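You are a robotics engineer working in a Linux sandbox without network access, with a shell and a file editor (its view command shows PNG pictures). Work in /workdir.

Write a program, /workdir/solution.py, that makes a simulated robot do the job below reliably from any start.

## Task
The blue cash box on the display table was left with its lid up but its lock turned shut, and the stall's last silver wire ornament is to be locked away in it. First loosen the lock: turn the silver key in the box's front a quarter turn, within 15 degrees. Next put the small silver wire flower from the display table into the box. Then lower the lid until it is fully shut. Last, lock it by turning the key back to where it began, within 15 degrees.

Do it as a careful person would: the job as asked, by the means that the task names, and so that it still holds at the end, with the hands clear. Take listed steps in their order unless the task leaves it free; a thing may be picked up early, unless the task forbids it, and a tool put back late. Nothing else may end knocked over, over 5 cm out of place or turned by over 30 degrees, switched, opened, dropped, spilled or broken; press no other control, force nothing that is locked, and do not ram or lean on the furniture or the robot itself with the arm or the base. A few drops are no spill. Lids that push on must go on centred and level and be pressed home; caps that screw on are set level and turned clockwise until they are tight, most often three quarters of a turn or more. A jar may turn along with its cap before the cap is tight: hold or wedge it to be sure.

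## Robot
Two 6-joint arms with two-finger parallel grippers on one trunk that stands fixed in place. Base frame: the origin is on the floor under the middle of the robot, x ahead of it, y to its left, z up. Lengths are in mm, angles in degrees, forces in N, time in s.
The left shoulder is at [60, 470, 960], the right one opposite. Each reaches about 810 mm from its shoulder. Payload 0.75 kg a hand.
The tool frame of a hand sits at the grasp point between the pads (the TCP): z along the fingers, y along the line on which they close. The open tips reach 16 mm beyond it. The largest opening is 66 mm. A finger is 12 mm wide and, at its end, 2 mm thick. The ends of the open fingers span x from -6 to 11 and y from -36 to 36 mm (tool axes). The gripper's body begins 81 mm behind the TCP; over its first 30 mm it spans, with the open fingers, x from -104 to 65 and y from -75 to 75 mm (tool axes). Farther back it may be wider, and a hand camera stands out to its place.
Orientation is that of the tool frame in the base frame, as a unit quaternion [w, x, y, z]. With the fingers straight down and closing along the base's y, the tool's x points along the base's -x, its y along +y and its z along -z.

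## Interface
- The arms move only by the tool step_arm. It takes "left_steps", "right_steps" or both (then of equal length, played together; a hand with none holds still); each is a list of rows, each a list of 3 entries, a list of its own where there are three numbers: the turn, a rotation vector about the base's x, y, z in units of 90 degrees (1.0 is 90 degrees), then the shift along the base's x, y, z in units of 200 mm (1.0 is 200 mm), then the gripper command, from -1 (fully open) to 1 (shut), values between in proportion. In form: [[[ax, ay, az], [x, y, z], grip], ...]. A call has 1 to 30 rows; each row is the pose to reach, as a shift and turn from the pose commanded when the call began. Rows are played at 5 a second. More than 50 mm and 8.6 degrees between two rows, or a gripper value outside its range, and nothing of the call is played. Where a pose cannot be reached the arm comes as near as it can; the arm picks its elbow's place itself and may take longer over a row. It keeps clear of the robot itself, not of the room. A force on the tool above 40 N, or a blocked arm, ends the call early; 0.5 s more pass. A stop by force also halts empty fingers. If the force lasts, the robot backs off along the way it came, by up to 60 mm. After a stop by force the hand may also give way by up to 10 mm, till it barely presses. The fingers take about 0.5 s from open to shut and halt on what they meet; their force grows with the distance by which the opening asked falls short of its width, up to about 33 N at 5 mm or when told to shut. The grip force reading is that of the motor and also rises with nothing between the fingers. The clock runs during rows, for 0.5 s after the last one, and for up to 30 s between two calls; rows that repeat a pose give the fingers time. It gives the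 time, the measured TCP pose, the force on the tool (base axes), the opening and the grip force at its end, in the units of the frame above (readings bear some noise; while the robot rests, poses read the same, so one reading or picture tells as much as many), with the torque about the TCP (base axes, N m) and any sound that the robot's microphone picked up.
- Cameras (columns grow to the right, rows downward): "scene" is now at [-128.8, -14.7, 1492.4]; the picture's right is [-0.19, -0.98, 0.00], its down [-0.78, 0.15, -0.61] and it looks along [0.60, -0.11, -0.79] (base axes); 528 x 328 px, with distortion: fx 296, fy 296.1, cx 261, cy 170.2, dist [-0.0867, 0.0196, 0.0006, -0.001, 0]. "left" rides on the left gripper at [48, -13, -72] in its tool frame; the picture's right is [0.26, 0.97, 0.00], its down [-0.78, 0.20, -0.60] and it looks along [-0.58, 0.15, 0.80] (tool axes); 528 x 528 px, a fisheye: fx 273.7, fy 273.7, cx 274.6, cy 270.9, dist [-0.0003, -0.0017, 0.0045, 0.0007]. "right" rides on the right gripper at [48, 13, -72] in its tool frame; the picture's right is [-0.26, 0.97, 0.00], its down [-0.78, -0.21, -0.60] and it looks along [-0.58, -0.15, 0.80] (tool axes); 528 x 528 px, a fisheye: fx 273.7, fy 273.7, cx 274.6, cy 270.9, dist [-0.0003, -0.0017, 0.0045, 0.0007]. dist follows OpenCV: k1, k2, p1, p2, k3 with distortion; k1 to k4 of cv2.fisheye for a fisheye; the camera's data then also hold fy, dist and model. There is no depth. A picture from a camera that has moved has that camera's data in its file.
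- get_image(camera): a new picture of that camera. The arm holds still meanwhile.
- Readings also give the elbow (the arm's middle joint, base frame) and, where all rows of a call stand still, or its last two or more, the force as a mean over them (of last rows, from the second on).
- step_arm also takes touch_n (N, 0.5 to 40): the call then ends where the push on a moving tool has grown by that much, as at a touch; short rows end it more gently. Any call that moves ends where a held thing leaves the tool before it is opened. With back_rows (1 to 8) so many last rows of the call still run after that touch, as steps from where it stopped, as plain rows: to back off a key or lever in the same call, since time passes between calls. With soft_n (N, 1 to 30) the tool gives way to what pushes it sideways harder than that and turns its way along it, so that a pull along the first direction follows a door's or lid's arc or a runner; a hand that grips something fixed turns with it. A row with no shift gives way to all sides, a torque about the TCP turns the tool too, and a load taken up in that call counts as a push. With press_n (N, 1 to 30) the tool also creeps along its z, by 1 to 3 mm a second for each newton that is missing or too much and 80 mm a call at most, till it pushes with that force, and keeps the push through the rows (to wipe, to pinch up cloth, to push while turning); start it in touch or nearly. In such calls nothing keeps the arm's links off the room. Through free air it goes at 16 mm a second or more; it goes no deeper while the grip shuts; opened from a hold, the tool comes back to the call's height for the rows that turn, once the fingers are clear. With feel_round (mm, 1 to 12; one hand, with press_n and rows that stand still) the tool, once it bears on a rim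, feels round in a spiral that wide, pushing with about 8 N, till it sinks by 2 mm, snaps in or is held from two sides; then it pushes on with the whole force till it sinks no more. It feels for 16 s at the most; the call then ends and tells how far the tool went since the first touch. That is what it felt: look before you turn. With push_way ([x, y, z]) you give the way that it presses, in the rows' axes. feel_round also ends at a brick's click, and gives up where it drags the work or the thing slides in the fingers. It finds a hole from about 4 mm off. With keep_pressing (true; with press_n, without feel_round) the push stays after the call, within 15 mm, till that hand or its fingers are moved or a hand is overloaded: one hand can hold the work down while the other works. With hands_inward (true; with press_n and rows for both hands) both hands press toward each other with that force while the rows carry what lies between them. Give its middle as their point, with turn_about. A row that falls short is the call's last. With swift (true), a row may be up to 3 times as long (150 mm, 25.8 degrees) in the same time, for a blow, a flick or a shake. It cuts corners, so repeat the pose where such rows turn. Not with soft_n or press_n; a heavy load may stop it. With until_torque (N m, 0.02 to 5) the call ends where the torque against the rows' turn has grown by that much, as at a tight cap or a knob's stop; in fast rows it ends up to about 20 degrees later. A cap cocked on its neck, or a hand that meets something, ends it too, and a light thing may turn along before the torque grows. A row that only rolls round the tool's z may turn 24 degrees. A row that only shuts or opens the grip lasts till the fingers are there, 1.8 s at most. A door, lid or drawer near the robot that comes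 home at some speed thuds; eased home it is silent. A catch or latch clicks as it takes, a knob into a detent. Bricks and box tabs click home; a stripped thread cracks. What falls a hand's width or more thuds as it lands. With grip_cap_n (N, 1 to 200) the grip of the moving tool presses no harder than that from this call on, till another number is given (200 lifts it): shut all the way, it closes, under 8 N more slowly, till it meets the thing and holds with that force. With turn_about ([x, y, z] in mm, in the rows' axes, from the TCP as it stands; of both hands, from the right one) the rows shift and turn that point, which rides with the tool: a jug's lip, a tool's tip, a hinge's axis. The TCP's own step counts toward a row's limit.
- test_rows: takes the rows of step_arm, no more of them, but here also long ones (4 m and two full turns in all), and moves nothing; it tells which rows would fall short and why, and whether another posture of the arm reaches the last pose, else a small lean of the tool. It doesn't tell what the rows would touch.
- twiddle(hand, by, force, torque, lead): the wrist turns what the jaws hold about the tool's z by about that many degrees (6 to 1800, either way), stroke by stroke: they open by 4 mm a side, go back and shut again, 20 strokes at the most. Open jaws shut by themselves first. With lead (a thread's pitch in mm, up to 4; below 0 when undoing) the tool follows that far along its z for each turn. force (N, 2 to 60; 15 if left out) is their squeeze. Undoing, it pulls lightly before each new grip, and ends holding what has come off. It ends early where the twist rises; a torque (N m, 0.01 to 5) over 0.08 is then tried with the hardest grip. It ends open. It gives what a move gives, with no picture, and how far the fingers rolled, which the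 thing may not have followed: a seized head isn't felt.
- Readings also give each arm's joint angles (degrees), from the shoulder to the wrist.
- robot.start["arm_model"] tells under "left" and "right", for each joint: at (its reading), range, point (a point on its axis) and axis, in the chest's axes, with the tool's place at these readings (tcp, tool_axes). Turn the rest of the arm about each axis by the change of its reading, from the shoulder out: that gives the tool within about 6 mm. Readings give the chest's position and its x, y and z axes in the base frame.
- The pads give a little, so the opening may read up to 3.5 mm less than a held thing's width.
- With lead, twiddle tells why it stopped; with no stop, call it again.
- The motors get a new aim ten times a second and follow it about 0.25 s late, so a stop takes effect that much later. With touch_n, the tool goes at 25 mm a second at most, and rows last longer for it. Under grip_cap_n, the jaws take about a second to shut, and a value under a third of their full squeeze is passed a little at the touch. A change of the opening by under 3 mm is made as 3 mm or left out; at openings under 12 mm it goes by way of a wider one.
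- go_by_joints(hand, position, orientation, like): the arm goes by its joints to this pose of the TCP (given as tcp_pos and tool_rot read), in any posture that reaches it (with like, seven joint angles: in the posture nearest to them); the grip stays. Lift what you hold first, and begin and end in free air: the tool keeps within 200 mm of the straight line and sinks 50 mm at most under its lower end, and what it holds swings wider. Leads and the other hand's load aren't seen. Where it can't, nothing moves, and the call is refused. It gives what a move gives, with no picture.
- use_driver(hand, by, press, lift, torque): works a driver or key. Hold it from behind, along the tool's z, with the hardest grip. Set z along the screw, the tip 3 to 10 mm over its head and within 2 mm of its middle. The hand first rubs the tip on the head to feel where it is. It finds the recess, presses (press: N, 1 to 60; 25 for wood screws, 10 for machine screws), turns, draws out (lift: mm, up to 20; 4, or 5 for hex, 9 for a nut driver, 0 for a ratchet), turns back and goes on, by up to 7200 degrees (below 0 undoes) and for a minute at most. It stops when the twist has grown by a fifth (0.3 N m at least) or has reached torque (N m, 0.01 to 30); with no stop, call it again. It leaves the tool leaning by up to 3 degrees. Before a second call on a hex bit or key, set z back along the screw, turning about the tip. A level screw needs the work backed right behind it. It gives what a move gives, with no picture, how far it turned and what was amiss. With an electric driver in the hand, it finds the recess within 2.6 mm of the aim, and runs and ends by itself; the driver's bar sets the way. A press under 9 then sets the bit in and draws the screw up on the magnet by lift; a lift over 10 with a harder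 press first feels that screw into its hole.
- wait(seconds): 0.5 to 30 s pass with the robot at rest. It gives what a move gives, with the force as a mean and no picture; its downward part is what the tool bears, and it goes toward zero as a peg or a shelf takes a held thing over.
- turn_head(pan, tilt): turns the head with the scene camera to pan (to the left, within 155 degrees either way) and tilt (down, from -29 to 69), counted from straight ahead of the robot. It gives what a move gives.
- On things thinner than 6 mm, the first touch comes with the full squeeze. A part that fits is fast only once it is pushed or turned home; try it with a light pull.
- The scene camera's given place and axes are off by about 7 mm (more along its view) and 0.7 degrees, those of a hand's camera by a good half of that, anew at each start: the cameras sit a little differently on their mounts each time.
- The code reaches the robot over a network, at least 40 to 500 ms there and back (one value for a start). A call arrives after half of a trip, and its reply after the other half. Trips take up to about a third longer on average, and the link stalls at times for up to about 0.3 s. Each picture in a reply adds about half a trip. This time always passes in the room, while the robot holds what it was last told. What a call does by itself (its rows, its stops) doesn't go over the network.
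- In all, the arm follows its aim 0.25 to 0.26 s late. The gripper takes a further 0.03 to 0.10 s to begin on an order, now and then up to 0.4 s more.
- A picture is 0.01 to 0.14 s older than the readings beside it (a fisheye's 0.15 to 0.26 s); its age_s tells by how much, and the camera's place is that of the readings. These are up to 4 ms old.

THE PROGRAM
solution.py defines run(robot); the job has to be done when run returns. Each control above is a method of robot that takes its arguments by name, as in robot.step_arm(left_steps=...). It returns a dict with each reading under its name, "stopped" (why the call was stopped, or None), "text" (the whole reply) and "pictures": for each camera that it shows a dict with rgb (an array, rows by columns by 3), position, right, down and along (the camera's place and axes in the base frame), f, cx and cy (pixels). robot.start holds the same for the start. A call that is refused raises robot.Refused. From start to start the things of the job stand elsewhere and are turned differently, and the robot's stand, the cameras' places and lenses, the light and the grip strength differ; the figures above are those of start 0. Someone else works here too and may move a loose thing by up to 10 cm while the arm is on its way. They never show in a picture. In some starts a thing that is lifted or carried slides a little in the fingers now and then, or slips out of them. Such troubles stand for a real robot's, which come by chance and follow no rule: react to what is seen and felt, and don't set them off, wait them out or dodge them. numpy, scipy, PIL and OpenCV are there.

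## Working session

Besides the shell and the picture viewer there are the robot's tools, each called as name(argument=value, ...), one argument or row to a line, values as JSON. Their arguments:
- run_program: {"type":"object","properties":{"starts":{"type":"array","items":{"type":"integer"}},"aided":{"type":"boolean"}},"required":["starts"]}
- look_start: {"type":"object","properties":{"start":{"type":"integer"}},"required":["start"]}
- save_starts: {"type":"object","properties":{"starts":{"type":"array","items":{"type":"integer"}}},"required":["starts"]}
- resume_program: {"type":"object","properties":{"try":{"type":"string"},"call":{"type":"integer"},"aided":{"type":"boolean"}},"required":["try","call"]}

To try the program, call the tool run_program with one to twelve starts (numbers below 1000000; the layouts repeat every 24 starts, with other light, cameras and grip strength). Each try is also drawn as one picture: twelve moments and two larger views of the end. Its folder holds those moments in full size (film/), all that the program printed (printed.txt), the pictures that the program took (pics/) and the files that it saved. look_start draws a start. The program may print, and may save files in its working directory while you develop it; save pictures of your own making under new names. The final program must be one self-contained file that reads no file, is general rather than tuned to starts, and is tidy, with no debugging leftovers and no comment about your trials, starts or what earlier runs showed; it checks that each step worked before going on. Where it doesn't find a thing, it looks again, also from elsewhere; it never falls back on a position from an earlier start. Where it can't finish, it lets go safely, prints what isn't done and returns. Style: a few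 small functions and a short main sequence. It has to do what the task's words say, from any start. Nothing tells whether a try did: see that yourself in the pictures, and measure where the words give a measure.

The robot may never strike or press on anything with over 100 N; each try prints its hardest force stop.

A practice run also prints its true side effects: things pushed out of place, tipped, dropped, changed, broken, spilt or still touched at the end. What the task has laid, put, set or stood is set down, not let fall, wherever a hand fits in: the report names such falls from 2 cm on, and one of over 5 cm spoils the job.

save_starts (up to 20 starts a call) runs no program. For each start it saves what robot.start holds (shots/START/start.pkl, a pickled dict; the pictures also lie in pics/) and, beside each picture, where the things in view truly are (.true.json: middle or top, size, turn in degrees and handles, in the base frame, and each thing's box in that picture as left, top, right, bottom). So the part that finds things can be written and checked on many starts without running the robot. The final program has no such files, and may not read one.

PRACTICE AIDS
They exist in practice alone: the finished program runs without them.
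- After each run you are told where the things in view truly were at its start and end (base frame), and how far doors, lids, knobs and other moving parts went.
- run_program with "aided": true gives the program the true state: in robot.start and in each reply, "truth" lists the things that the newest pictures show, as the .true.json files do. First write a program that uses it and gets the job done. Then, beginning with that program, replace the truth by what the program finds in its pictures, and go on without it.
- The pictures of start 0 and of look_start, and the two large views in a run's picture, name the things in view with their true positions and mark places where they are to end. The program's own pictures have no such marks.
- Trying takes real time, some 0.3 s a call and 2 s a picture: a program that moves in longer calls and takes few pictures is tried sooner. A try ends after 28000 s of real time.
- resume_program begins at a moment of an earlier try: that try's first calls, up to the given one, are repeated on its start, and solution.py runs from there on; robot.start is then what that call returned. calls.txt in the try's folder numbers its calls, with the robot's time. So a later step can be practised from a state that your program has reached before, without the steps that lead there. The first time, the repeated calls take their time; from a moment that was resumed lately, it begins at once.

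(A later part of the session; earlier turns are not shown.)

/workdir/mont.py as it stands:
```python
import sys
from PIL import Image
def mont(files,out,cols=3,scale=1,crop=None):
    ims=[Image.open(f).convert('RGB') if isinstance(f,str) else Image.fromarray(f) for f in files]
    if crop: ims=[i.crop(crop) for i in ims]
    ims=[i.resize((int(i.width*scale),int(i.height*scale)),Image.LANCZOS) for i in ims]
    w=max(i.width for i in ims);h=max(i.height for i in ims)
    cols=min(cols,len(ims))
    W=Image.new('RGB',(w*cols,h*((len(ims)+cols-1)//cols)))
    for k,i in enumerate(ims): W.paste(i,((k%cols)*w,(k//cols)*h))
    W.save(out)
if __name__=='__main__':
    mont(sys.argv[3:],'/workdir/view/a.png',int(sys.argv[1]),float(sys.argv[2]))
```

View /workdir/view/a.png

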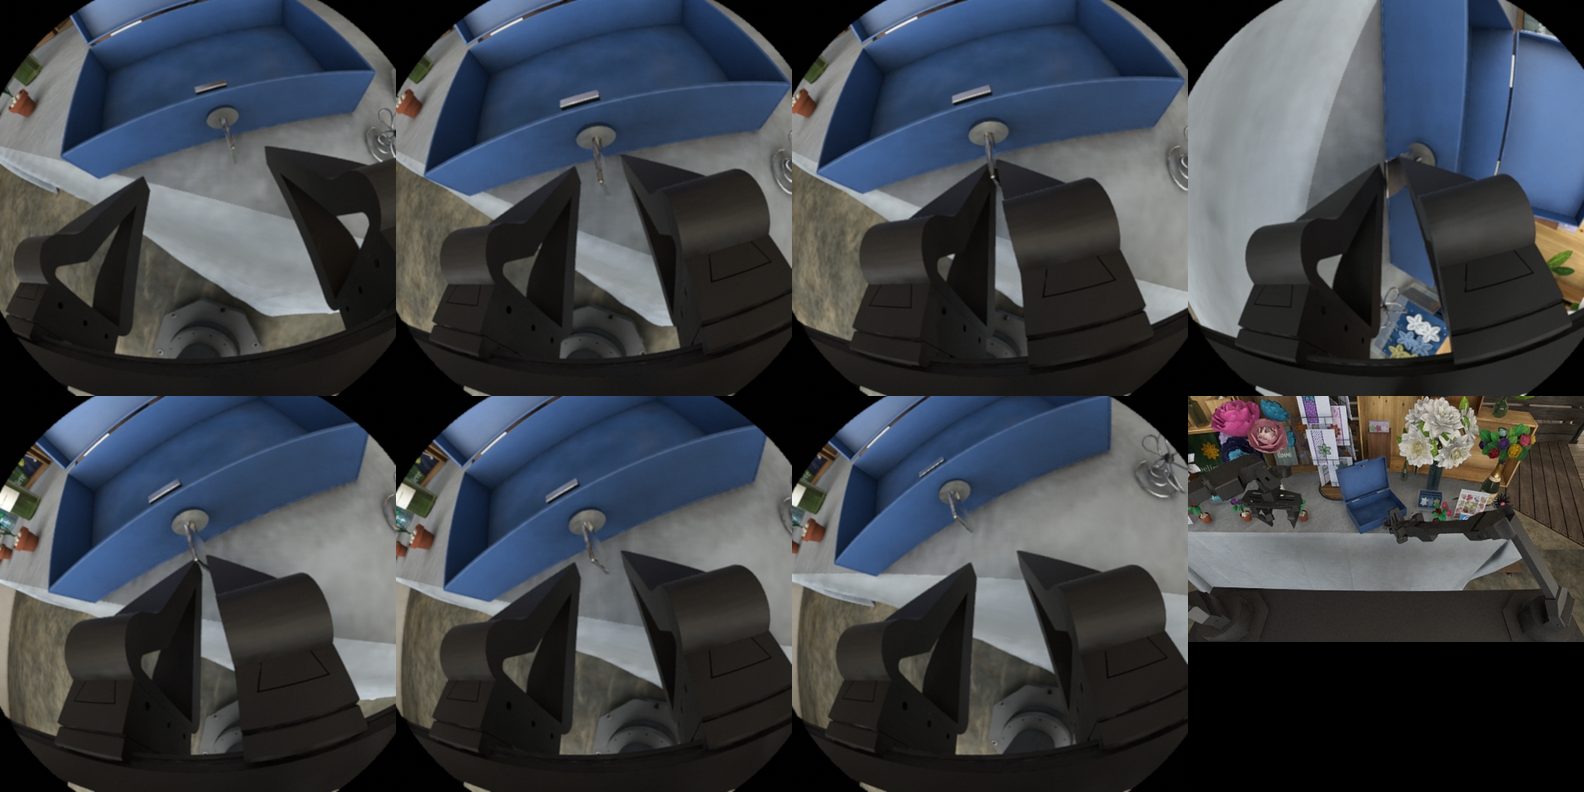

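```bash
cd /workdir && ls && ls dev runs && cat mk.sh && cat dev/a_geom.py
```

```text
dev
fingerfit.pkl
fingerobs.pkl
kin.py
mk.sh
mont.py
pics
runs
shots
show_truth.py
solution.py
start0
t1.py
t10.py
t11.py
t2.py
t3.py
t4.py
t5.py
t6.py
t7.py
t8.py
t9.py
view
dev:
a_geom.py
b_pic.py
d_arm.py
dbg.py
e0.py
e1.py
e2.py
e3.py
e4.py
lib0.py
tl.py
vis0.py

runs:
002_start1
004_start2
005_start2
006_start2
007_start7
008_start2
cat dev/a_geom.py dev/b_pic.py dev/d_arm.py dev/dbg.py dev/e0.py dev/$1.py > solution.py
"""Unlock the cash box, put the wire flower in, lower the lid and lock the box again.

The arms' readings are several degrees off, so every approach is steered by the hand's camera: the camera is
placed on the hand by the outline of the fingers, and the hand is placed in the room by the outline of the box.
Poses are 4 x 4 matrices; lengths are in mm and angles in degrees.
"""
import cv2
import numpy as np
from scipy import ndimage
from scipy.optimize import least_squares
from scipy.spatial.transform import Rotation

X, Y, Z = np.eye(3)
TABLE_Z = 740.0
OPENING = 66.0

# The box's frame: origin under its middle, x from the key to the hinge, y to the left, z up.
BOX_LOW, BOX_HIGH = np.array([-85.0, -125.0, 0.0]), np.array([85.0, 125.0, 52.8])
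WALL, FLOOR = 2.0, 3.0
HINGE = np.array([85.0, 0.0, 54.0])
LID_LOW, LID_HIGH = np.array([-170.0, -125.0, -1.2]), np.array([0.0, 125.0, 14.0])  # from the hinge, when shut
LIP_LOW, LIP_HIGH = np.array([-184.0, -35.0, 3.5]), np.array([-170.0, 35.0, 7.5])
LID_OPEN = 105.0
KEY = np.array([-85.0, 0.0, 30.0])  # where the key's axis meets the box's front
PLATE_RADIUS, PLATE_HEIGHT = 10.5, 3.3

# A finger in the tool frame, y counted outward from half the opening: its outline as the hand's camera sees it,
# and further points that enclose the rest of it.
FINGER_OUTLINE = np.array([[15.4, 17.8, -20.0], [7.9, 2.3, 16.5], [7.9, 0.1, 16.5], [-1.7, 0.0, 16.3],
                           [-24.0, 6.25, -45.0]])
FINGER_HULL = np.array([[29.0, 3.0, -46.0], [29.0, 32.0, -46.0], [26.0, 32.0, -70.0], [-28.0, 6.0, -75.0]])


class Failure(Exception):
    """A step could not be done."""


# ---------------------------------------------------------------- geometry

def unit(v):
    return v / np.linalg.norm(v, axis=-1, keepdims=True)


def pose(position=(0, 0, 0), axes=np.eye(3)):
    matrix = np.eye(4)
    matrix[:3, :3], matrix[:3, 3] = axes, position
    return matrix


def turn(vector):
    return Rotation.from_rotvec(vector, degrees=True).as_matrix()


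def turn_between(a, b):
    """The rotation vector that takes pose a's axes to pose b's."""
    return Rotation.from_matrix(b[:3, :3] @ a[:3, :3].T).as_rotvec(degrees=True)


def distance(a, b):
    """How far two poses are apart, a degree counting as a millimetre."""
    return np.hypot(np.linalg.norm((a - b)[:3, 3]), np.linalg.norm(turn_between(a, b)))


def nudge(six):
    return pose(six[:3], turn(six[3:6]))


def turn_about(point, vector):
    return pose(point) @ pose(axes=turn(vector)) @ pose(-np.asarray(point))


def inverse(matrix):
    return pose(-matrix[:3, :3].T @ matrix[:3, 3], matrix[:3, :3].T)


def apply(matrix, points):
    return np.asarray(points) @ matrix[:3, :3].T + matrix[:3, 3]


def tool_axes(along, camera_side):
    z = unit(np.asarray(along, float))
    x = unit(camera_side - z * (z @ camera_side))
    return np.column_stack([x, np.cross(z, x), z])


def heading(bearing, pitch=0.0):
    """The direction with this bearing that points down by pitch."""
    return turn(Z * bearing) @ turn(Y * pitch) @ X


def bearing_of(vector):
    return np.degrees(np.arctan2(vector[1], vector[0]))


def on_level(origin, rays, height):
    """Where rays meet the level plane at this height."""
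    return origin + rays * (height - origin[2]) / rays[..., 2:]


def line_samples(a, b, count):
    """Points along a line, without its ends, and its direction at each."""
    points = a + (b - a) * ((np.arange(count) + 0.5) / count)[:, None]
    return points, np.tile(unit(b - a), (count, 1))


def joined(pieces):
    return tuple(np.concatenate(column) for column in zip(*pieces))
```

```bash
cd /workdir && cat dev/b_pic.py
```

```text
# ---------------------------------------------------------------- pictures

class Picture:
    """A picture with its camera's lens; points and rays are in the camera's frame."""

    def __init__(self, data):
        self.rgb = data["rgb"].astype(np.float32)
        self.fisheye = data["model"] == "fisheye"
        self.focal, self.centre = np.array([data["f"], data["fy"]]), np.array([data["cx"], data["cy"]])
        self.dist = np.asarray(data["dist"], float)
        axes = Rotation.from_matrix(np.column_stack([data["right"], data["down"], data["along"]]))
        self.place = pose(data["position"], axes.as_matrix())
        self.smooth = cv2.GaussianBlur(self.rgb, (0, 0), 0.9)
        self.bright = self.smooth.max(axis=2)
        rows, columns = np.indices(self.bright.shape)
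        self.free = np.ones(self.bright.shape, np.uint8)
        if self.fisheye:
            self.free[np.hypot(columns - self.centre[0], rows - self.centre[1]) > 290] = 0
        red, green, blue = np.moveaxis(self.smooth, 2, 0)
        tint = (blue - red) / (blue + red + 12)
        cloth = (np.abs(tint - 0.03) < 0.14) & (self.bright > np.percentile(self.bright, 60))
        self.tint = tint - np.median(tint[cloth])
        self.blue = np.clip((self.tint - 0.13) / 0.06, -1, 1)  # 1 on the box's paint, -1 off it
        self.blue[green > blue] = -1

    def project(self, points):
        x, y, z = np.moveaxis(points, -1, 0)
        k = self.dist
        if self.fisheye:
            radius = np.maximum(np.hypot(x, y), 1e-9)
            t = np.arctan2(radius, z)
            scale = t * (1 + np.polyval([k[3], k[2], k[1], k[0], 0], np.minimum(t, 1.5) ** 2)) / radius
            flat = [x * scale, y * scale]
        else:
            x, y = x / z, y / z
            r2 = x * x + y * y
            scale = 1 + np.polyval([k[4], k[1], k[0], 0], r2)
            flat = [x * scale + 2 * k[2] * x * y + k[3] * (r2 + 2 * x * x),
                    y * scale + 2 * k[3] * x * y + k[2] * (r2 + 2 * y * y)]
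        return np.stack(flat, axis=-1) * self.focal + self.centre

    def rays(self, pixels):
        flat = ((np.asarray(pixels, float) - self.centre) / self.focal).reshape(-1, 1, 2)
        undistort = cv2.fisheye.undistortPoints if self.fisheye else cv2.undistortPoints
        flat = undistort(flat, np.eye(3), self.dist).reshape(np.shape(pixels))
        return unit(np.concatenate([flat, np.ones(flat.shape[:-1] + (1,))], axis=-1))

    def edge_pixels(self, to_camera, points, directions):
        """Where points of edges lie in the picture, and the edges' normals there."""
        pixels = self.project(apply(to_camera, points))
        along = unit(self.project(apply(to_camera, points + 0.1 * directions)) - pixels + 1e-12)
        return pixels, np.stack([-along[..., 1], along[..., 0]], axis=-1)

    def is_free(self, pixels):
        return ndimage.map_coordinates(self.free, [pixels[..., 1], pixels[..., 0]], order=0) > 0

    def hide(self, points, margin):
        """Marks the hull of these points as not to be looked at."""
        hull = cv2.convexHull(np.clip(self.project(points), -2000, 2000).astype(np.int32))
        cv2.fillConvexPoly(self.free, hull, 0)
        cv2.polylines(self.free, [hull], True, 0, 2 * margin)


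def sample(image, pixels):
    return ndimage.map_coordinates(image, [pixels[..., 1], pixels[..., 0]], order=1, mode="nearest")


def profiles(pixels, normals, offsets):
    return pixels[:, None] + normals[:, None] * offsets[:, None]


def strongest_step(image, pixels, normals, reach, least):
    """Seeks the steepest rise of the image along each normal; gives its pixel and whether there is one."""
    offsets = np.arange(-reach, reach + 0.1, 0.25)
    rise = (sample(image, profiles(pixels, normals, offsets + 1))
            - sample(image, profiles(pixels, normals, offsets - 1)))
    best = rise.argmax(axis=1)
    found = (rise.max(axis=1) > least) & (best > 0) & (best < len(offsets) - 1)
    return pixels + normals * offsets[best, None], found


def fit_edges(picture, to_camera, six, points, targets, normals, spread, tolerance):
    """The six numbers, held to zero by spread, with which to_camera(six) lays the points on the found edges."""
    def misses(values):
        across = ((picture.project(apply(to_camera(values), points)) - targets) * normals).sum(axis=1)
        return np.concatenate([np.arctan(across / tolerance), 0.5 * values / spread])
    result = least_squares(misses, six, x_scale=spread, max_nfev=12)
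    return result.x, np.abs(result.fun[:len(points)]) < np.pi / 4


# ---------------------------------------------------------------- finding the fingers

def finger_points(points, side, opening):
    return (points + Y * opening / 2) * [1, side, 1]


def find_mount(picture, given, opening):
    """The camera's true pose in the tool frame, from the open fingers' outline, and the share of it that fits."""
    pieces = []
    for side in (-1, 1):
        corners = finger_points(FINGER_OUTLINE, side, opening)
        for first, count in ((0, 12), (2, 6), (3, 24)):
            points, directions = line_samples(corners[first], corners[first + 1], count)
            pieces.append((points, directions * side))
    points, directions = joined(pieces)

    def to_camera(six):
        return inverse(pose(six[:3]) @ given @ pose(axes=turn(six[3:])))

    shifts = np.mgrid[-12:12.1:1.2, -12:12.1:1.2, -12:12.1:1.2].reshape(3, -1).T
    pixels, normals = picture.edge_pixels(inverse(given), points - shifts[:, None], directions)
    light = np.log(picture.bright + 10)
    contrast = np.clip(sample(light, pixels + 3 * normals) - sample(light, pixels - 3 * normals), -0.6, 0.6)
    six = np.concatenate([shifts[contrast.mean(axis=1).argmax()], np.zeros(3)])
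    for reach in (6, 4, 2.5):
        pixels, normals = picture.edge_pixels(to_camera(six), points, directions)
        targets, found = strongest_step(picture.bright, pixels, normals, reach, 12)
        six, good = fit_edges(picture, to_camera, six, points[found], targets[found], normals[found],
                              np.repeat([4.0, 0.25], 3), reach / 3)
    return inverse(to_camera(six)), good.sum() / len(points)


def hide_gripper(picture, mount, opening):
    to_camera = inverse(mount)
    for side in (-1, 1):
        outline, hull = finger_points(FINGER_OUTLINE, side, opening), finger_points(FINGER_HULL, side, opening)
        picture.hide(apply(to_camera, outline), 4)
        picture.hide(apply(to_camera, np.vstack([outline[[0, 4]], hull])), 6)
    picture.free[int(picture.centre[1]) + 165:] = 0


# ---------------------------------------------------------------- finding the box

def lid_pose(angle):
    return pose(HINGE, turn(Y * angle))


def box_blocks(lid):
    """The box as blocks, each a pose in the box's frame and two corners; lid is its angle, or None to leave it out."""
    blocks = [(pose(), BOX_LOW, BOX_HIGH)]
    if lid is not None:
        blocks += [(lid_pose(lid), LID_LOW, LID_HIGH), (lid_pose(lid), LIP_LOW, LIP_HIGH)]
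    return blocks


def hit_distance(blocks, origin, rays):
    """How far each ray goes before it meets a block; infinite where it meets none."""
    nearest = np.full(rays.shape[:-1], np.inf)
    for place, low, high in blocks:
        start, way = apply(inverse(place), origin), rays @ place[:3, :3] + 1e-12
        a, b = (low - start) / way, (high - start) / way
        enter, leave = np.minimum(a, b).max(axis=-1), np.maximum(a, b).min(axis=-1)
        nearest = np.where((enter < leave) & (enter > 0), np.minimum(nearest, enter), nearest)
    return nearest


def block_edges(blocks):
    pieces = []
    for place, low, high in blocks:
        for axis, way in enumerate(np.eye(3)):
            for corner in np.ndindex(2, 2):
                a = np.where(np.insert(corner, axis, 0), high, low)
                length = (high - low)[axis]
                count = max(1, int(length / (3 if length < 100 else 6)))
                pieces.append(line_samples(apply(place, a), apply(place, a + way * length), count))
    return joined(pieces)


def box_outline(picture, to_camera, lid):
    """The points of the box's outline that can be seen, their pixels, and normals that point off the paint."""
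    blocks, camera = box_blocks(lid), inverse(to_camera)
    points, directions = block_edges(blocks)
    pixels, normals = picture.edge_pixels(to_camera, points, directions)
    seen = picture.is_free(pixels) & (np.linalg.norm((points - HINGE)[:, ::2], axis=1) > 4)
    points, pixels, normals = points[seen], pixels[seen], normals[seen]
    if len(points):
        rays = picture.rays(profiles(pixels, normals, np.array([-0.7, 0.7]))) @ camera[:3, :3].T
        before, behind = np.isfinite(hit_distance(blocks, camera[:3, 3], rays)).T
        rim = before != behind
        points, pixels, normals = points[rim], pixels[rim], (normals * np.where(before, 1, -1)[:, None])[rim]
    return points, pixels, normals


def plate_outline(picture, to_camera):
    """The same for the round plate of the lock."""
    angles = np.radians(np.arange(0, 360, 12))
    outward = np.column_stack([0 * angles, np.cos(angles), np.sin(angles)])
    towards_camera = inverse(to_camera)[:3, 3] - KEY
    far_side = outward @ towards_camera < 0
    points = KEY + outward * PLATE_RADIUS - X * PLATE_HEIGHT * far_side[:, None]
    pixels, normals = picture.edge_pixels(to_camera, points, np.cross(X, outward))
    normals *= np.sign(((pixels.mean(axis=0) - pixels) * normals).sum(axis=1))[:, None]
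    seen = picture.is_free(pixels) & (-unit(towards_camera)[0] > 0.35)
    return points[seen], pixels[seen], normals[seen]


def paint_border(picture, pixels, normals, reach):
    """Seeks, as far as reach along each normal, where the box's paint ends."""
    depth = int(np.clip(reach / 2, 3, 12))
    offsets = np.arange(-reach - depth, reach + depth + 1.0)
    line = profiles(pixels, normals, offsets)
    total = np.cumsum(sample(picture.blue, line) * picture.is_free(line), axis=1)
    step = (2 * total[:, depth:-depth] - total[:, :-2 * depth] - total[:, 2 * depth:]) / (2 * depth)
    offsets = offsets[depth:-depth] + 0.5
    best = (step - 0.25 * np.abs(offsets) / reach).argmax(axis=1)
    return pixels + normals * offsets[best, None], step[np.arange(len(best)), best] > 0.6


def colour_border(picture, pixels, normals, reach):
    """The same to a fraction of a pixel, by the steepest change between the colours on either side."""
    offsets = np.arange(-reach - 1, reach + 1.1, 0.25)
    line = profiles(pixels, normals, offsets)
    colours = np.stack([sample(picture.smooth[..., channel], line) for channel in range(3)], axis=-1)
    change = ((colours[:, 8:] - colours[:, :-8]) * unit(colours[:, -1:] - colours[:, :1] + 1e-6)).sum(axis=2)
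    best = change.argmax(axis=1)
    tints = sample(picture.tint, line[:, [0, -1]])
    found = (tints[:, 0] - tints[:, 1] > 0.07) & (best > 0) & (best < change.shape[1] - 1)
    return pixels + normals * offsets[4 + best, None], found & picture.is_free(line).all(axis=1)


def fit_box(picture, to_camera, lid, spread, reaches, six=np.zeros(6)):
    """Fits to_camera(six) to the box's outline; gives six, how many points fit, and their share of those in view."""
    good = points = np.zeros(0)
    for reach in reaches:
        outline = [box_outline(picture, to_camera(six), lid)]
        if reach <= 6 and picture.fisheye:
            outline.append(plate_outline(picture, to_camera(six)))
        points, pixels, normals = joined(outline)
        if len(points) < 12:
            return six, 0, 0.0
        targets, found = (paint_border if reach > 3 else colour_border)(picture, pixels, normals, reach)
        six, good = fit_edges(picture, to_camera, six, points[found], targets[found], normals[found], spread,
                              max(reach / 3, 0.9))
    return six, int(good.sum()), good.sum() / len(points)


def find_box(picture, lid, bearings):
    """The box's pose on the table from the scene camera's picture, or None."""
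    _, _, stats, middles = cv2.connectedComponentsWithStats((picture.blue > 0).astype(np.uint8))
    paint = np.array([45.0, 0, 70]) if lid > 45 else np.array([0, 0, 50.0])  # about the middle of what shows
    best, most = None, 0
    for blob in 1 + np.argsort(-stats[1:, cv2.CC_STAT_AREA])[:3]:
        ray = picture.place[:3, :3] @ picture.rays(middles[blob])
        if ray[2] > -0.2:
            continue
        middle = on_level(picture.place[:3, 3], ray, TABLE_Z + paint[2])
        for bearing in bearings:
            guess = pose(middle, turn(Z * bearing)) @ pose(-paint)
            six, count, share = fit_box(picture, lambda s: inverse(picture.place) @ guess @ nudge(s), lid,
                                        np.array([60, 60, 0.05, 0.05, 0.05, 25]), (18, 12, 8, 5, 3, 2))
            if count > most and share > 0.55:
                best, most = guess @ nudge(six * [1, 1, 0, 0, 0, 1]), count
    return best
```

```bash
cd /workdir && cat dev/d_arm.py && cat dev/dbg.py dev/e0.py dev/e3.py dev/tl.py
```

```text
# ---------------------------------------------------------------- the arms

class Kinematics:
    """An arm's joints as robot.start tells them."""
    MOVING = [0, 1, 3, 4, 5, 6]

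    def __init__(self, start, name):
        model = start["arm_model"][name]
        chest = pose(start["chest position"], np.array(start["chest axes"]).T)
        self.zero = np.array(model["at"])[self.MOVING]
        self.low, self.high = np.array(model["range"])[self.MOVING].T
        self.points = apply(chest, np.array(model["point"])[self.MOVING])
        self.axes = unit(np.array(model["axis"])[self.MOVING] @ chest[:3, :3].T)
        self.tool = chest @ pose(model["tcp"], Rotation.from_matrix(np.array(model["tool_axes"]).T).as_matrix())

    def forward(self, joints):
        """The tool's pose, and each joint's point and axis."""
        carried, points, axes = np.eye(4), [], []
        for point, axis, rotation in zip(self.points, self.axes, turn(self.axes * (joints - self.zero)[:, None])):
            points.append(apply(carried, point))
            axes.append(carried[:3, :3] @ axis)
            carried = carried @ pose(point - rotation @ point, rotation)
        return carried @ self.tool, np.array(points), np.array(axes)

    def solve(self, target, near, margin=1.5):
        """The joints near these that reach the pose, clear of their limits and of a straight elbow, or None."""
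        joints = np.array(near, float)
        for _ in range(25):
            tool, points, axes = self.forward(joints)
            miss = np.concatenate([target[:3, 3] - tool[:3, 3], 3 * turn_between(tool, target)])
            if np.linalg.norm(miss) < 0.3:
                inside = (joints > self.low + margin).all() and (joints < self.high - margin).all()
                return joints if inside and joints[2] > 24 + 2 * margin and joints[4] > 12 else None
            jacobian = np.hstack([np.radians(np.cross(axes, tool[:3, 3] - points)), 3 * axes]).T
            step = np.linalg.solve(jacobian.T @ jacobian + 0.02 * np.eye(6), jacobian.T @ miss)
            joints += step * min(1.0, 25 / np.abs(step).max())
        return None


class Box:
    """Where the cash box stands and how far its lid is open."""

    def __init__(self, robot):
        self.robot, self.pose, self.lid = robot, None, LID_OPEN

    def locate(self):
        """Looks for the box with the scene camera; tells whether it was seen."""
        picture = Picture(self.robot.get_image(camera="scene")["pictures"]["scene"])
        bearings = range(-60, 61, 20) if self.pose is None else bearing_of(self.pose[:3, 0]) + np.array([-20, 0, 20])
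        found = find_box(picture, self.lid, bearings)
        if found is not None:
            self.pose = found
        return found is not None


class Hand:
    """One arm. Its poses are true ones: the readings, corrected by what its camera last saw of the box."""

    def __init__(self, robot, name, box):
        self.robot, self.name, self.box = robot, name, box
        self.side = 1 if name == "left" else -1
        self.state = robot.start
        self.arm = Kinematics(robot.start, name)
        self.shift, self.lean = np.zeros(3), np.eye(3)
        self.grip = OPENING
        self.mount = None

    def read(self, what):
        return np.array(self.state[f"{self.name}_{what}"])

    @property
    def reading(self):
        return pose(self.read("tcp_pos"), Rotation.from_quat(np.roll(self.read("tool_rot"), -1)).as_matrix())

    @property
    def tool(self):
        reading = self.reading
        return pose(reading[:3, 3] + self.shift, self.lean @ reading[:3, :3])

    @property
    def joints(self):
        return self.read("joint angles")[Kinematics.MOVING]

    @property
    def opening(self):
        return float(self.read("gripper_width"))

    def as_read(self, target):
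        return pose(target[:3, 3] - self.shift, self.lean.T @ target[:3, :3])

    def joints_for(self, target, near=None, margin=1.5):
        return self.arm.solve(self.as_read(target), self.joints if near is None else near, margin)

    def call(self, control, **arguments):
        reply = getattr(self.robot, control)(**arguments)
        self.state = {**self.state, **reply}
        return reply["stopped"]

    def refresh(self):
        self.call("wait", seconds=0.5)

    def play(self, poses, **options):
        """Plays one row for each pose; gives why the arm was stopped, if it was."""
        for first in range(0, len(poses), 30):
            start = poses[first - 1] if first else self.tool
            rows = [[(self.lean.T @ turn_between(start, p) / 90).tolist(), ((p - start)[:3, 3] / 200).tolist(),
                     1 - 2 * self.grip / OPENING] for p in poses[first:first + 30]]
            stopped = self.call("step_arm", **{f"{self.name}_steps": rows}, **options)
            if stopped:
                return stopped
        return None

    def move(self, *targets, stride=30.0, **options):
        """Goes in straight lines through the poses, stride mm or a fifth of that in degrees a row."""
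        poses, start = [], self.tool
        for target in targets:
            shift, rotation = (target - start)[:3, 3], turn_between(start, target)
            count = int(np.ceil(max(np.linalg.norm(shift), 5 * np.linalg.norm(rotation), 1e-6) / stride))
            poses += [pose(start[:3, 3] + shift * part, turn(rotation * part) @ start[:3, :3])
                      for part in np.arange(1, count + 1) / count]
            start = target
        return self.play(poses, **options)

    def settle(self, target, within=1.2, tries=3):
        """Makes up for the joints' friction, which leaves the tool short of its aim."""
        for _ in range(tries):
            if distance(self.tool, target) < within:
                break
            self.move(target)

    def swing(self, target, near):
        """Goes by the joints, through free air, to the pose in the posture next to near."""
        joints = self.joints_for(target, near, margin=0.5)
        if joints is None:
            raise Failure(f"the {self.name} hand cannot reach where it should go")
        aim = self.as_read(target)
        self.call("go_by_joints", hand=self.name, position=aim[:3, 3].tolist(), like=np.insert(joints, 2, 0).tolist(),
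                  orientation=np.roll(Rotation.from_matrix(aim[:3, :3]).as_quat(), 1).tolist())

    def set_grip(self, opening, force=200):
        self.grip = opening
        self.play([self.tool] * (2 if opening else 5), grip_cap_n=force)

    def calibrate(self, data):
        picture = Picture(data)
        mount, share = find_mount(picture, inverse(self.reading) @ picture.place, self.opening)
        if share > 0.7:
            self.mount = mount
        return share > 0.7

    def photograph(self):
        picture = Picture(self.robot.get_image(camera=self.name)["pictures"][self.name])
        hide_gripper(picture, self.mount, self.opening)
        return picture

    def to_camera(self):
        """From the room to this hand's camera."""
        return inverse(self.tool @ self.mount)

    def match_box(self, picture, spread, reaches, least):
        """The tool's pose with which the box lies right in the picture, or None."""
        tool = self.tool
        six, count, share = fit_box(picture, lambda s: inverse(tool @ nudge(s) @ self.mount) @ self.box.pose,
                                    self.box.lid, np.repeat(spread, 3), reaches)
        return tool @ nudge(six) if count >= least and share > 0.55 else None

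    def correct(self, tool):
        reading = self.reading
        self.shift, self.lean = (tool - reading)[:3, 3], tool[:3, :3] @ reading[:3, :3].T

    def look(self):
        """Corrects the hand's pose by the box in a new picture; gives the picture, or None if it shows no box.

        A large correction may mean that the box has been moved, which the scene camera decides.
        """
        picture = self.photograph()
        wide = ((14.0, 5.0), (50, 30, 18, 10, 6, 3, 2), 50)
        tool = self.match_box(picture, *wide)
        if (tool is None or distance(tool, self.tool) > 18) and self.box.locate():
            tool = self.match_box(picture, *wide)
        if tool is None:
            return None
        self.correct(tool)
        return picture


# ---- debugging hooks (development only)
import pickle
np.set_printoptions(precision=1,suppress=True,linewidth=200)
DBG={'n':0}
_call=Hand.call
def _dcall(self,control,**a):
    r=_call(self,control,**a)
    o={k:v for k,v in a.items() if 'steps' not in k and k not in('position','orientation','like','hand')}
    extra=[l for l in self.state['text'].split('\n') if not any(l.startswith(p) for p in('time','left_','right_','chest','head','left joints allow','right joints allow'))]
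    print(f"  [{self.state['time']:.1f}] {self.name[0]} {control} {o or ''} box-rel",apply(inverse(pose() if self.box.pose is None else self.box.pose),self.tool[:3,3]),'q',self.joints.round(),'w',self.opening,self.read('grasp_force'),'F',self.read('force').round(),'M',self.read('moment'),r or '',extra or '')
    return r
Hand.call=_dcall
_photo=Hand.photograph
def _dphoto(self):
    r=self.robot.get_image(camera=self.name);data=r['pictures'][self.name]
    picture=Picture(data);hide_gripper(picture,self.mount,self.opening)
    DBG['n']+=1
    pickle.dump(dict(pic=data,cam=self.name,tool=self.tool,reading=self.reading,mount=self.mount,box=self.box.pose,lid=self.box.lid,opening=self.opening,truth=r.get('truth'),joints=self.joints,time=self.state['time']),open(f"h{DBG['n']:02d}_{self.name}.pkl",'wb'))
    print('  photo',DBG['n'])
    return picture
Hand.photograph=_dphoto
_fit=fit_box
def fit_box(*a,**k):
    r=_fit(*a,**k)
    if a[0].fisheye: print('    fit',r[0],r[1],round(r[2],2))
    return r
def things(r): return {t['name']:t for t in r['truth']}
_loc=Box.locate
def _dloc(self):
    r=_loc(self);print('  locate',r,self.pose is not None and (self.pose[:3,3],round(bearing_of(self.pose[:3,0]),1)));return r
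Box.locate=_dloc
def tr(robot):
    T=things(robot.get_image(camera='scene'))
    print('TRUTH',{k[-6:]:[v[x] for x in('centre','yaw','now','tilt') if x in v][(1 if 'now' in v else 0):] for k,v in T.items() if 'box' in k or 'wire' in k})
def setup(robot):
    box=Box(robot)
    hands={n:Hand(robot,n,box) for n in('left','right')}
    for n,h in hands.items(): print('mount',h.calibrate(robot.start['pictures'][n]),h.mount[:3,3])
    for n,h in hands.items(): h.move(pose([280,300*h.side,1050],tool_axes(-Z,-X)),stride=40)
    robot.turn_head(pan=0,tilt=48)
    box.locate()
    return hands,box
def run(robot):
    hands,box=setup(robot)
    h=hands['right']
    def kp(back,ang=0,tilt=38,yaw=0,P=29,tip=5):
        z=heading(yaw,tilt);nrm=turn(-X*ang)@Y
        return box.pose@pose(KEY-P*X,tool_axes(z,np.cross(z,nrm)))@pose(-(16-tip+back)*Z)
    h.swing(kp(80),[50,50,80,-100,50,-30])
    h.look()
    h.move(kp(30));h.settle(kp(30));h.look();h.settle(kp(30))
    h.grip=24
    h.move(kp(0),stride=15);h.settle(kp(0));h.look();h.settle(kp(0))
    tr(robot)
    for F,angs in ((15,(30,30,30,10,10)),(15,(-20,-30,-30,-30,-10))):
        h.set_grip(0,F);h.look();tr(robot)
        for a in angs:
            h.move(h.tool@pose(axes=turn(-Z*a)),until_torque=0.4);tr(robot)
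        h.look()
        h.set_grip(24);tr(robot);h.look()
    h.move(h.tool@pose(-40*Z));h.look();tr(robot)
import pickle,glob,sys,time
sys.path.insert(0,'/workdir')
from mont import mont
from PIL import Image,ImageDraw
import numpy as np
np.set_printoptions(precision=2,suppress=True,linewidth=200)
def toolT(d,h):
    w,x,y,z=d[h+'_tool_rot'];return pose(d[h+'_tcp_pos'],Rotation.from_quat([x,y,z,w]).as_matrix())
def boxT(b): return pose([b['centre'][0],b['centre'][1],740],turn(Z*(b['yaw']+90)))
def show(pic,pts=(),S=1,crop=None,mask=False,lines=(),col=(255,0,0),gamma=1):
    a=pic.rgb.copy()
    if gamma!=1: a=255*(a/255)**gamma
    if mask: a[pic.free==0]*=[1,.6,.6]
    im=Image.fromarray(a.astype(np.uint8));im=im.resize((im.width*S,im.height*S),Image.BICUBIC);D=ImageDraw.Draw(im)
    for u,v in (np.array(pts).reshape(-1,2)+.5)*S-.5: D.ellipse([u-1,v-1,u+1,v+1],fill=col)
    for L in lines: D.line([tuple(x) for x in (np.array(L)+.5)*S-.5],fill=(255,255,0))
    if crop: im=im.crop([c*S for c in crop])
    return np.array(im)
```

View /workdir/start0/pics/000_scene.png

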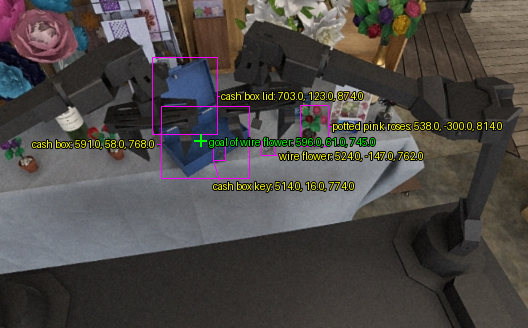

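```bash
cd /workdir && cat kin.py mont.py && ls shots/2 shots/2/pics && cat shots/2/pics/*scene.true.json | head -c 5000; cat runs/008_start2/printed.txt | tail -30; ls runs/008_start2
```

```text
import numpy as np, pickle, json
from scipy.spatial.transform import Rotation as Rot
from scipy.optimize import least_squares
def load(s): return pickle.load(open(f'/workdir/shots/{s}/start.pkl','rb'))
def truth(s):
    T={}
    for c in ['scene','left','right']:
        for t in json.load(open(f'/workdir/shots/{s}/pics/000_{c}.true.json'))['things']:
            T.setdefault(t['name'],t)
    return T
class Arm:
    def __init__(s,start,hand):
        m=start['arm_model'][hand]
        s.at=np.array(m['at']);s.rng=np.array(m['range']);s.pt=np.array(m['point']);s.ax=np.array(m['axis'])
        s.tcp=np.array(m['tcp']);s.R=np.array(m['tool_axes']).T
        s.c=np.array(start['chest position'])
    def fk(s,q,pts=False):
        R=np.eye(3);t=np.zeros(3);P=[]
        for i in range(7):
            P.append(R@s.pt[i]+t+s.c)
            if i==2: continue
            Ri=Rot.from_rotvec(s.ax[i]/np.linalg.norm(s.ax[i])*np.radians(q[i]-s.at[i])).as_matrix()
            t=t+R@(s.pt[i]-Ri@s.pt[i]);R=R@Ri
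        if pts: return P
        return R@s.tcp+t+s.c,R@s.R
    def ik(s,p,R,q0=None):
        idx=[0,1,3,4,5,6]
        q0=s.at.copy() if q0 is None else np.array(q0,float)
        def f(x):
            q=np.zeros(7);q[idx]=x
            a,B=s.fk(q)
            return np.r_[a-p,200*Rot.from_matrix(B@R.T).as_rotvec()]
        r=least_squares(f,np.clip(q0[idx],s.rng[idx,0]+.1,s.rng[idx,1]-.1),bounds=(s.rng[idx,0],s.rng[idx,1]))
        q=np.zeros(7);q[idx]=r.x
        return q,np.linalg.norm(r.fun)
def frame(z,x):
    z=np.array(z,float);z/=np.linalg.norm(z);x=np.array(x,float);x=x-z*(x@z);x/=np.linalg.norm(x)
    return np.c_[x,np.cross(z,x),z]
import sys
from PIL import Image
def mont(files,out,cols=3,scale=1,crop=None):
    ims=[Image.open(f).convert('RGB') if isinstance(f,str) else Image.fromarray(f) for f in files]
    if crop: ims=[i.crop(crop) for i in ims]
    ims=[i.resize((int(i.width*scale),int(i.height*scale)),Image.LANCZOS) for i in ims]
    w=max(i.width for i in ims);h=max(i.height for i in ims)
    cols=min(cols,len(ims))
    W=Image.new('RGB',(w*cols,h*((len(ims)+cols-1)//cols)))
    for k,i in enumerate(ims): W.paste(i,((k%cols)*w,(k//cols)*h))
    W.save(out)
if __name__=='__main__':
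    mont(sys.argv[3:],'/workdir/view/a.png',int(sys.argv[1]),float(sys.argv[2]))
shots/2:
pics
start.pkl

shots/2/pics:
000_left.json
000_left.png
000_left.true.json
000_right.json
000_right.png
000_right.true.json
000_scene.json
000_scene.png
000_scene.true.json
{"time_s": 0.0, "things": [{"name": "cash box key", "centre": [502.0, 67.0, 774.0], "handles": [[484.0, 58.0, 770.0]], "moves": "turns", "axis": [-0.94, -0.34, 0.0], "pivot": [506.0, 66.0, 770.0], "now": 0.0, "shut_open": [0.0, 90.0], "box": [274, 170, 280, 187]}, {"name": "wire flower", "centre": [587.0, -133.0, 762.0], "size": [51.0, 42.0, 44.0], "yaw": 22.0, "tilt": 0, "foot_top_z": [740.0, 784.0], "box": [329, 163, 339, 177]}, {"name": "cash box", "centre": [586.0, 95.0, 768.0], "size": [250.0, 176.0, 56.0], "yaw": -70.0, "tilt": 0, "foot_top_z": [740.0, 796.0], "box": [235, 135, 314, 188]}, {"name": "cash box lid", "centre": [707.0, 139.0, 874.0], "handles": [[714.0, 142.0, 964.0]], "moves": "turns", "axis": [-0.34, 0.94, 0.0], "pivot": [666.0, 124.0, 794.0], "now": 105.0, "shut_open": [0.0, 105.0], "box": [231, 89, 302, 140]}, {"name": "potted pink roses", "centre": [538.0, -250.0, 814.0], "size": [88.0, 69.0, 148.0], "yaw": -90.0, "tilt": 0, "foot_top_z": [740.0, 888.0], "box": [361, 158, 391, 191]}]}  photo 5
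    fit [ 1.7  0.8 -2.9  1.3  0.8  0. ] 53 0.82
  [41.1] r step_arm {'grip_cap_n': 200} box-rel [-126.6   -0.5   38.7] q [  49.   51.   80.  -96.   15. -176.] w 24.5 0.0 F [2. 1. 1.] M [-0.1 -0.2 -0.1]  
TRUTH {'ox key': [90.0], 'flower': [[587.0, -133.0, 762.0], 22.0, 0], 'sh box': [[626.0, 48.0, 768.0], -61.0, 0], 'ox lid': [105.0]}
  photo 6
    fit [ 0.4 -0.3 -0.  -0.1 -0.1 -0.1] 59 0.73
  [44.7] r step_arm {'grip_cap_n': 15} box-rel [-126.2    0.7   41.1] q [  49.   51.   81.  -96.   14. -175.] w 10.8 16.2 F [2. 1. 4.] M [0.5 0.2 0.2]  
  photo 7
    fit [-0.3  0.9 -0.4  0.3  0.2  0.1] 53 0.76
TRUTH {'ox key': [90.0], 'flower': [[587.0, -133.0, 762.0], 22.0, 0], 'sh box': [[626.0, 48.0, 768.0], -61.0, 0], 'ox lid': [105.0]}
  [46.9] r step_arm {'until_torque': 0.4} box-rel [-126.5    1.6   41.8] q [  50.   51.   81.  -98.   14. -155.] w 7.5 14.1 F [-2. -1.  6.] M [-0.  -0.1  0. ]  
TRUTH {'ox key': [85.7], 'flower': [[587.0, -133.0, 762.0], 22.0, 0], 'sh box': [[627.0, 49.0, 768.0], -61.0, 0], 'ox lid': [105.0]}
  [49.5] r step_arm {'until_torque': 0.4} box-rel [-127.5    2.9   41.2] q [  50.   51.   81.  -98.   14. -125.] w 7.0 29.2 F [-4. -4.  9.] M [ 0.1 -0.2  0.3]  
TRUTH {'ox key': [59.7], 'flower': [[587.0, -133.0, 762.0], 22.0, 0], 'sh box': [[628.0, 50.0, 768.0], -61.0, 0], 'ox lid': [105.0]}
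  [51.8] r step_arm {'until_torque': 0.4} box-rel [-128.1    4.4   41.2] q [ 50.  51.  81. -96.  15. -96.] w 4.8 12.7 F [-6. -4.  8.] M [ 0.  -0.3  0. ]  
TRUTH {'ox key': [28.5], 'flower': [[587.0, -133.0, 762.0], 22.0, 0], 'sh box': [[629.0, 52.0, 768.0], -62.0, 0], 'ox lid': [105.0]}
  [54.0] r step_arm {'until_torque': 0.4} box-rel [-127.9    5.3   41.1] q [ 50.  51.  81. -97.  15. -66.] w 3.0 15.4 F [-1.  1.  5.] M [-0.1  0.2  0.2]  ['heard: click']
TRUTH {'ox key': [-0.0], 'flower': [[587.0, -133.0, 762.0], 22.0, 0], 'sh box': [[630.0, 52.0, 768.0], -62.0, 0], 'ox lid': [105.0]}
  [55.9] r step_arm {'until_torque': 0.4} box-rel [-128.5    6.2   40.2] q [ 50.  51.  81. -96.  15. -56.] w 4.5 16.6 F [-3. -0.  6.] M [-0.3 -0.3 -0.2]  
TRUTH {'ox key': [-0.0], 'flower': [[587.0, -133.0, 762.0], 22.0, 0], 'sh box': [[630.0, 52.0, 768.0], -62.0, 0], 'ox lid': [105.0]}
  photo 8
    fit [-2.4  7.2 -1.2  0.6  1.3 -0.7] 102 0.65
  [58.9] r step_arm {'grip_cap_n': 200} box-rel [-131.8    0.    38.1] q [ 50.  51.  81. -96.  15. -57.] w 24.0 0.1 F [0. 2. 0.] M [-0.1 -0.2 -0.3]  
TRUTH {'ox key': [0.0], 'flower': [[587.0, -133.0, 762.0], 22.0, 0], 'sh box': [[630.0, 52.0, 768.0], -62.0, 0], 'ox lid': [105.0]}
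  photo 9
    fit [-0.2  0.2  0.2  0.  -0.   0.1] 111 0.7
  [60.7] r step_arm  box-rel [-166.5   -9.2   37.6] q [  51.   46.   90. -102.   16.  -49.] w 24.0 0.1 F [ 10.  10. -10.] M [0.2 0.4 0.3]  
  photo 10
    fit [-0.4  0.8 -0.3  0.   0.5 -0.4] 104 0.67
TRUTH {'ox key': [0.0], 'flower': [[587.0, -133.0, 762.0], 22.0, 0], 'sh box': [[630.0, 52.0, 768.0], -62.0, 0], 'ox lid': [105.0]}
calls.txt
film
film.png
h01_right.pkl
h02_right.pkl
h03_right.pkl
h04_right.pkl
h05_right.pkl
h06_right.pkl
h07_right.pkl
h08_right.pkl
h09_right.pkl
h10_right.pkl
pics
printed.txt
solution.py
```

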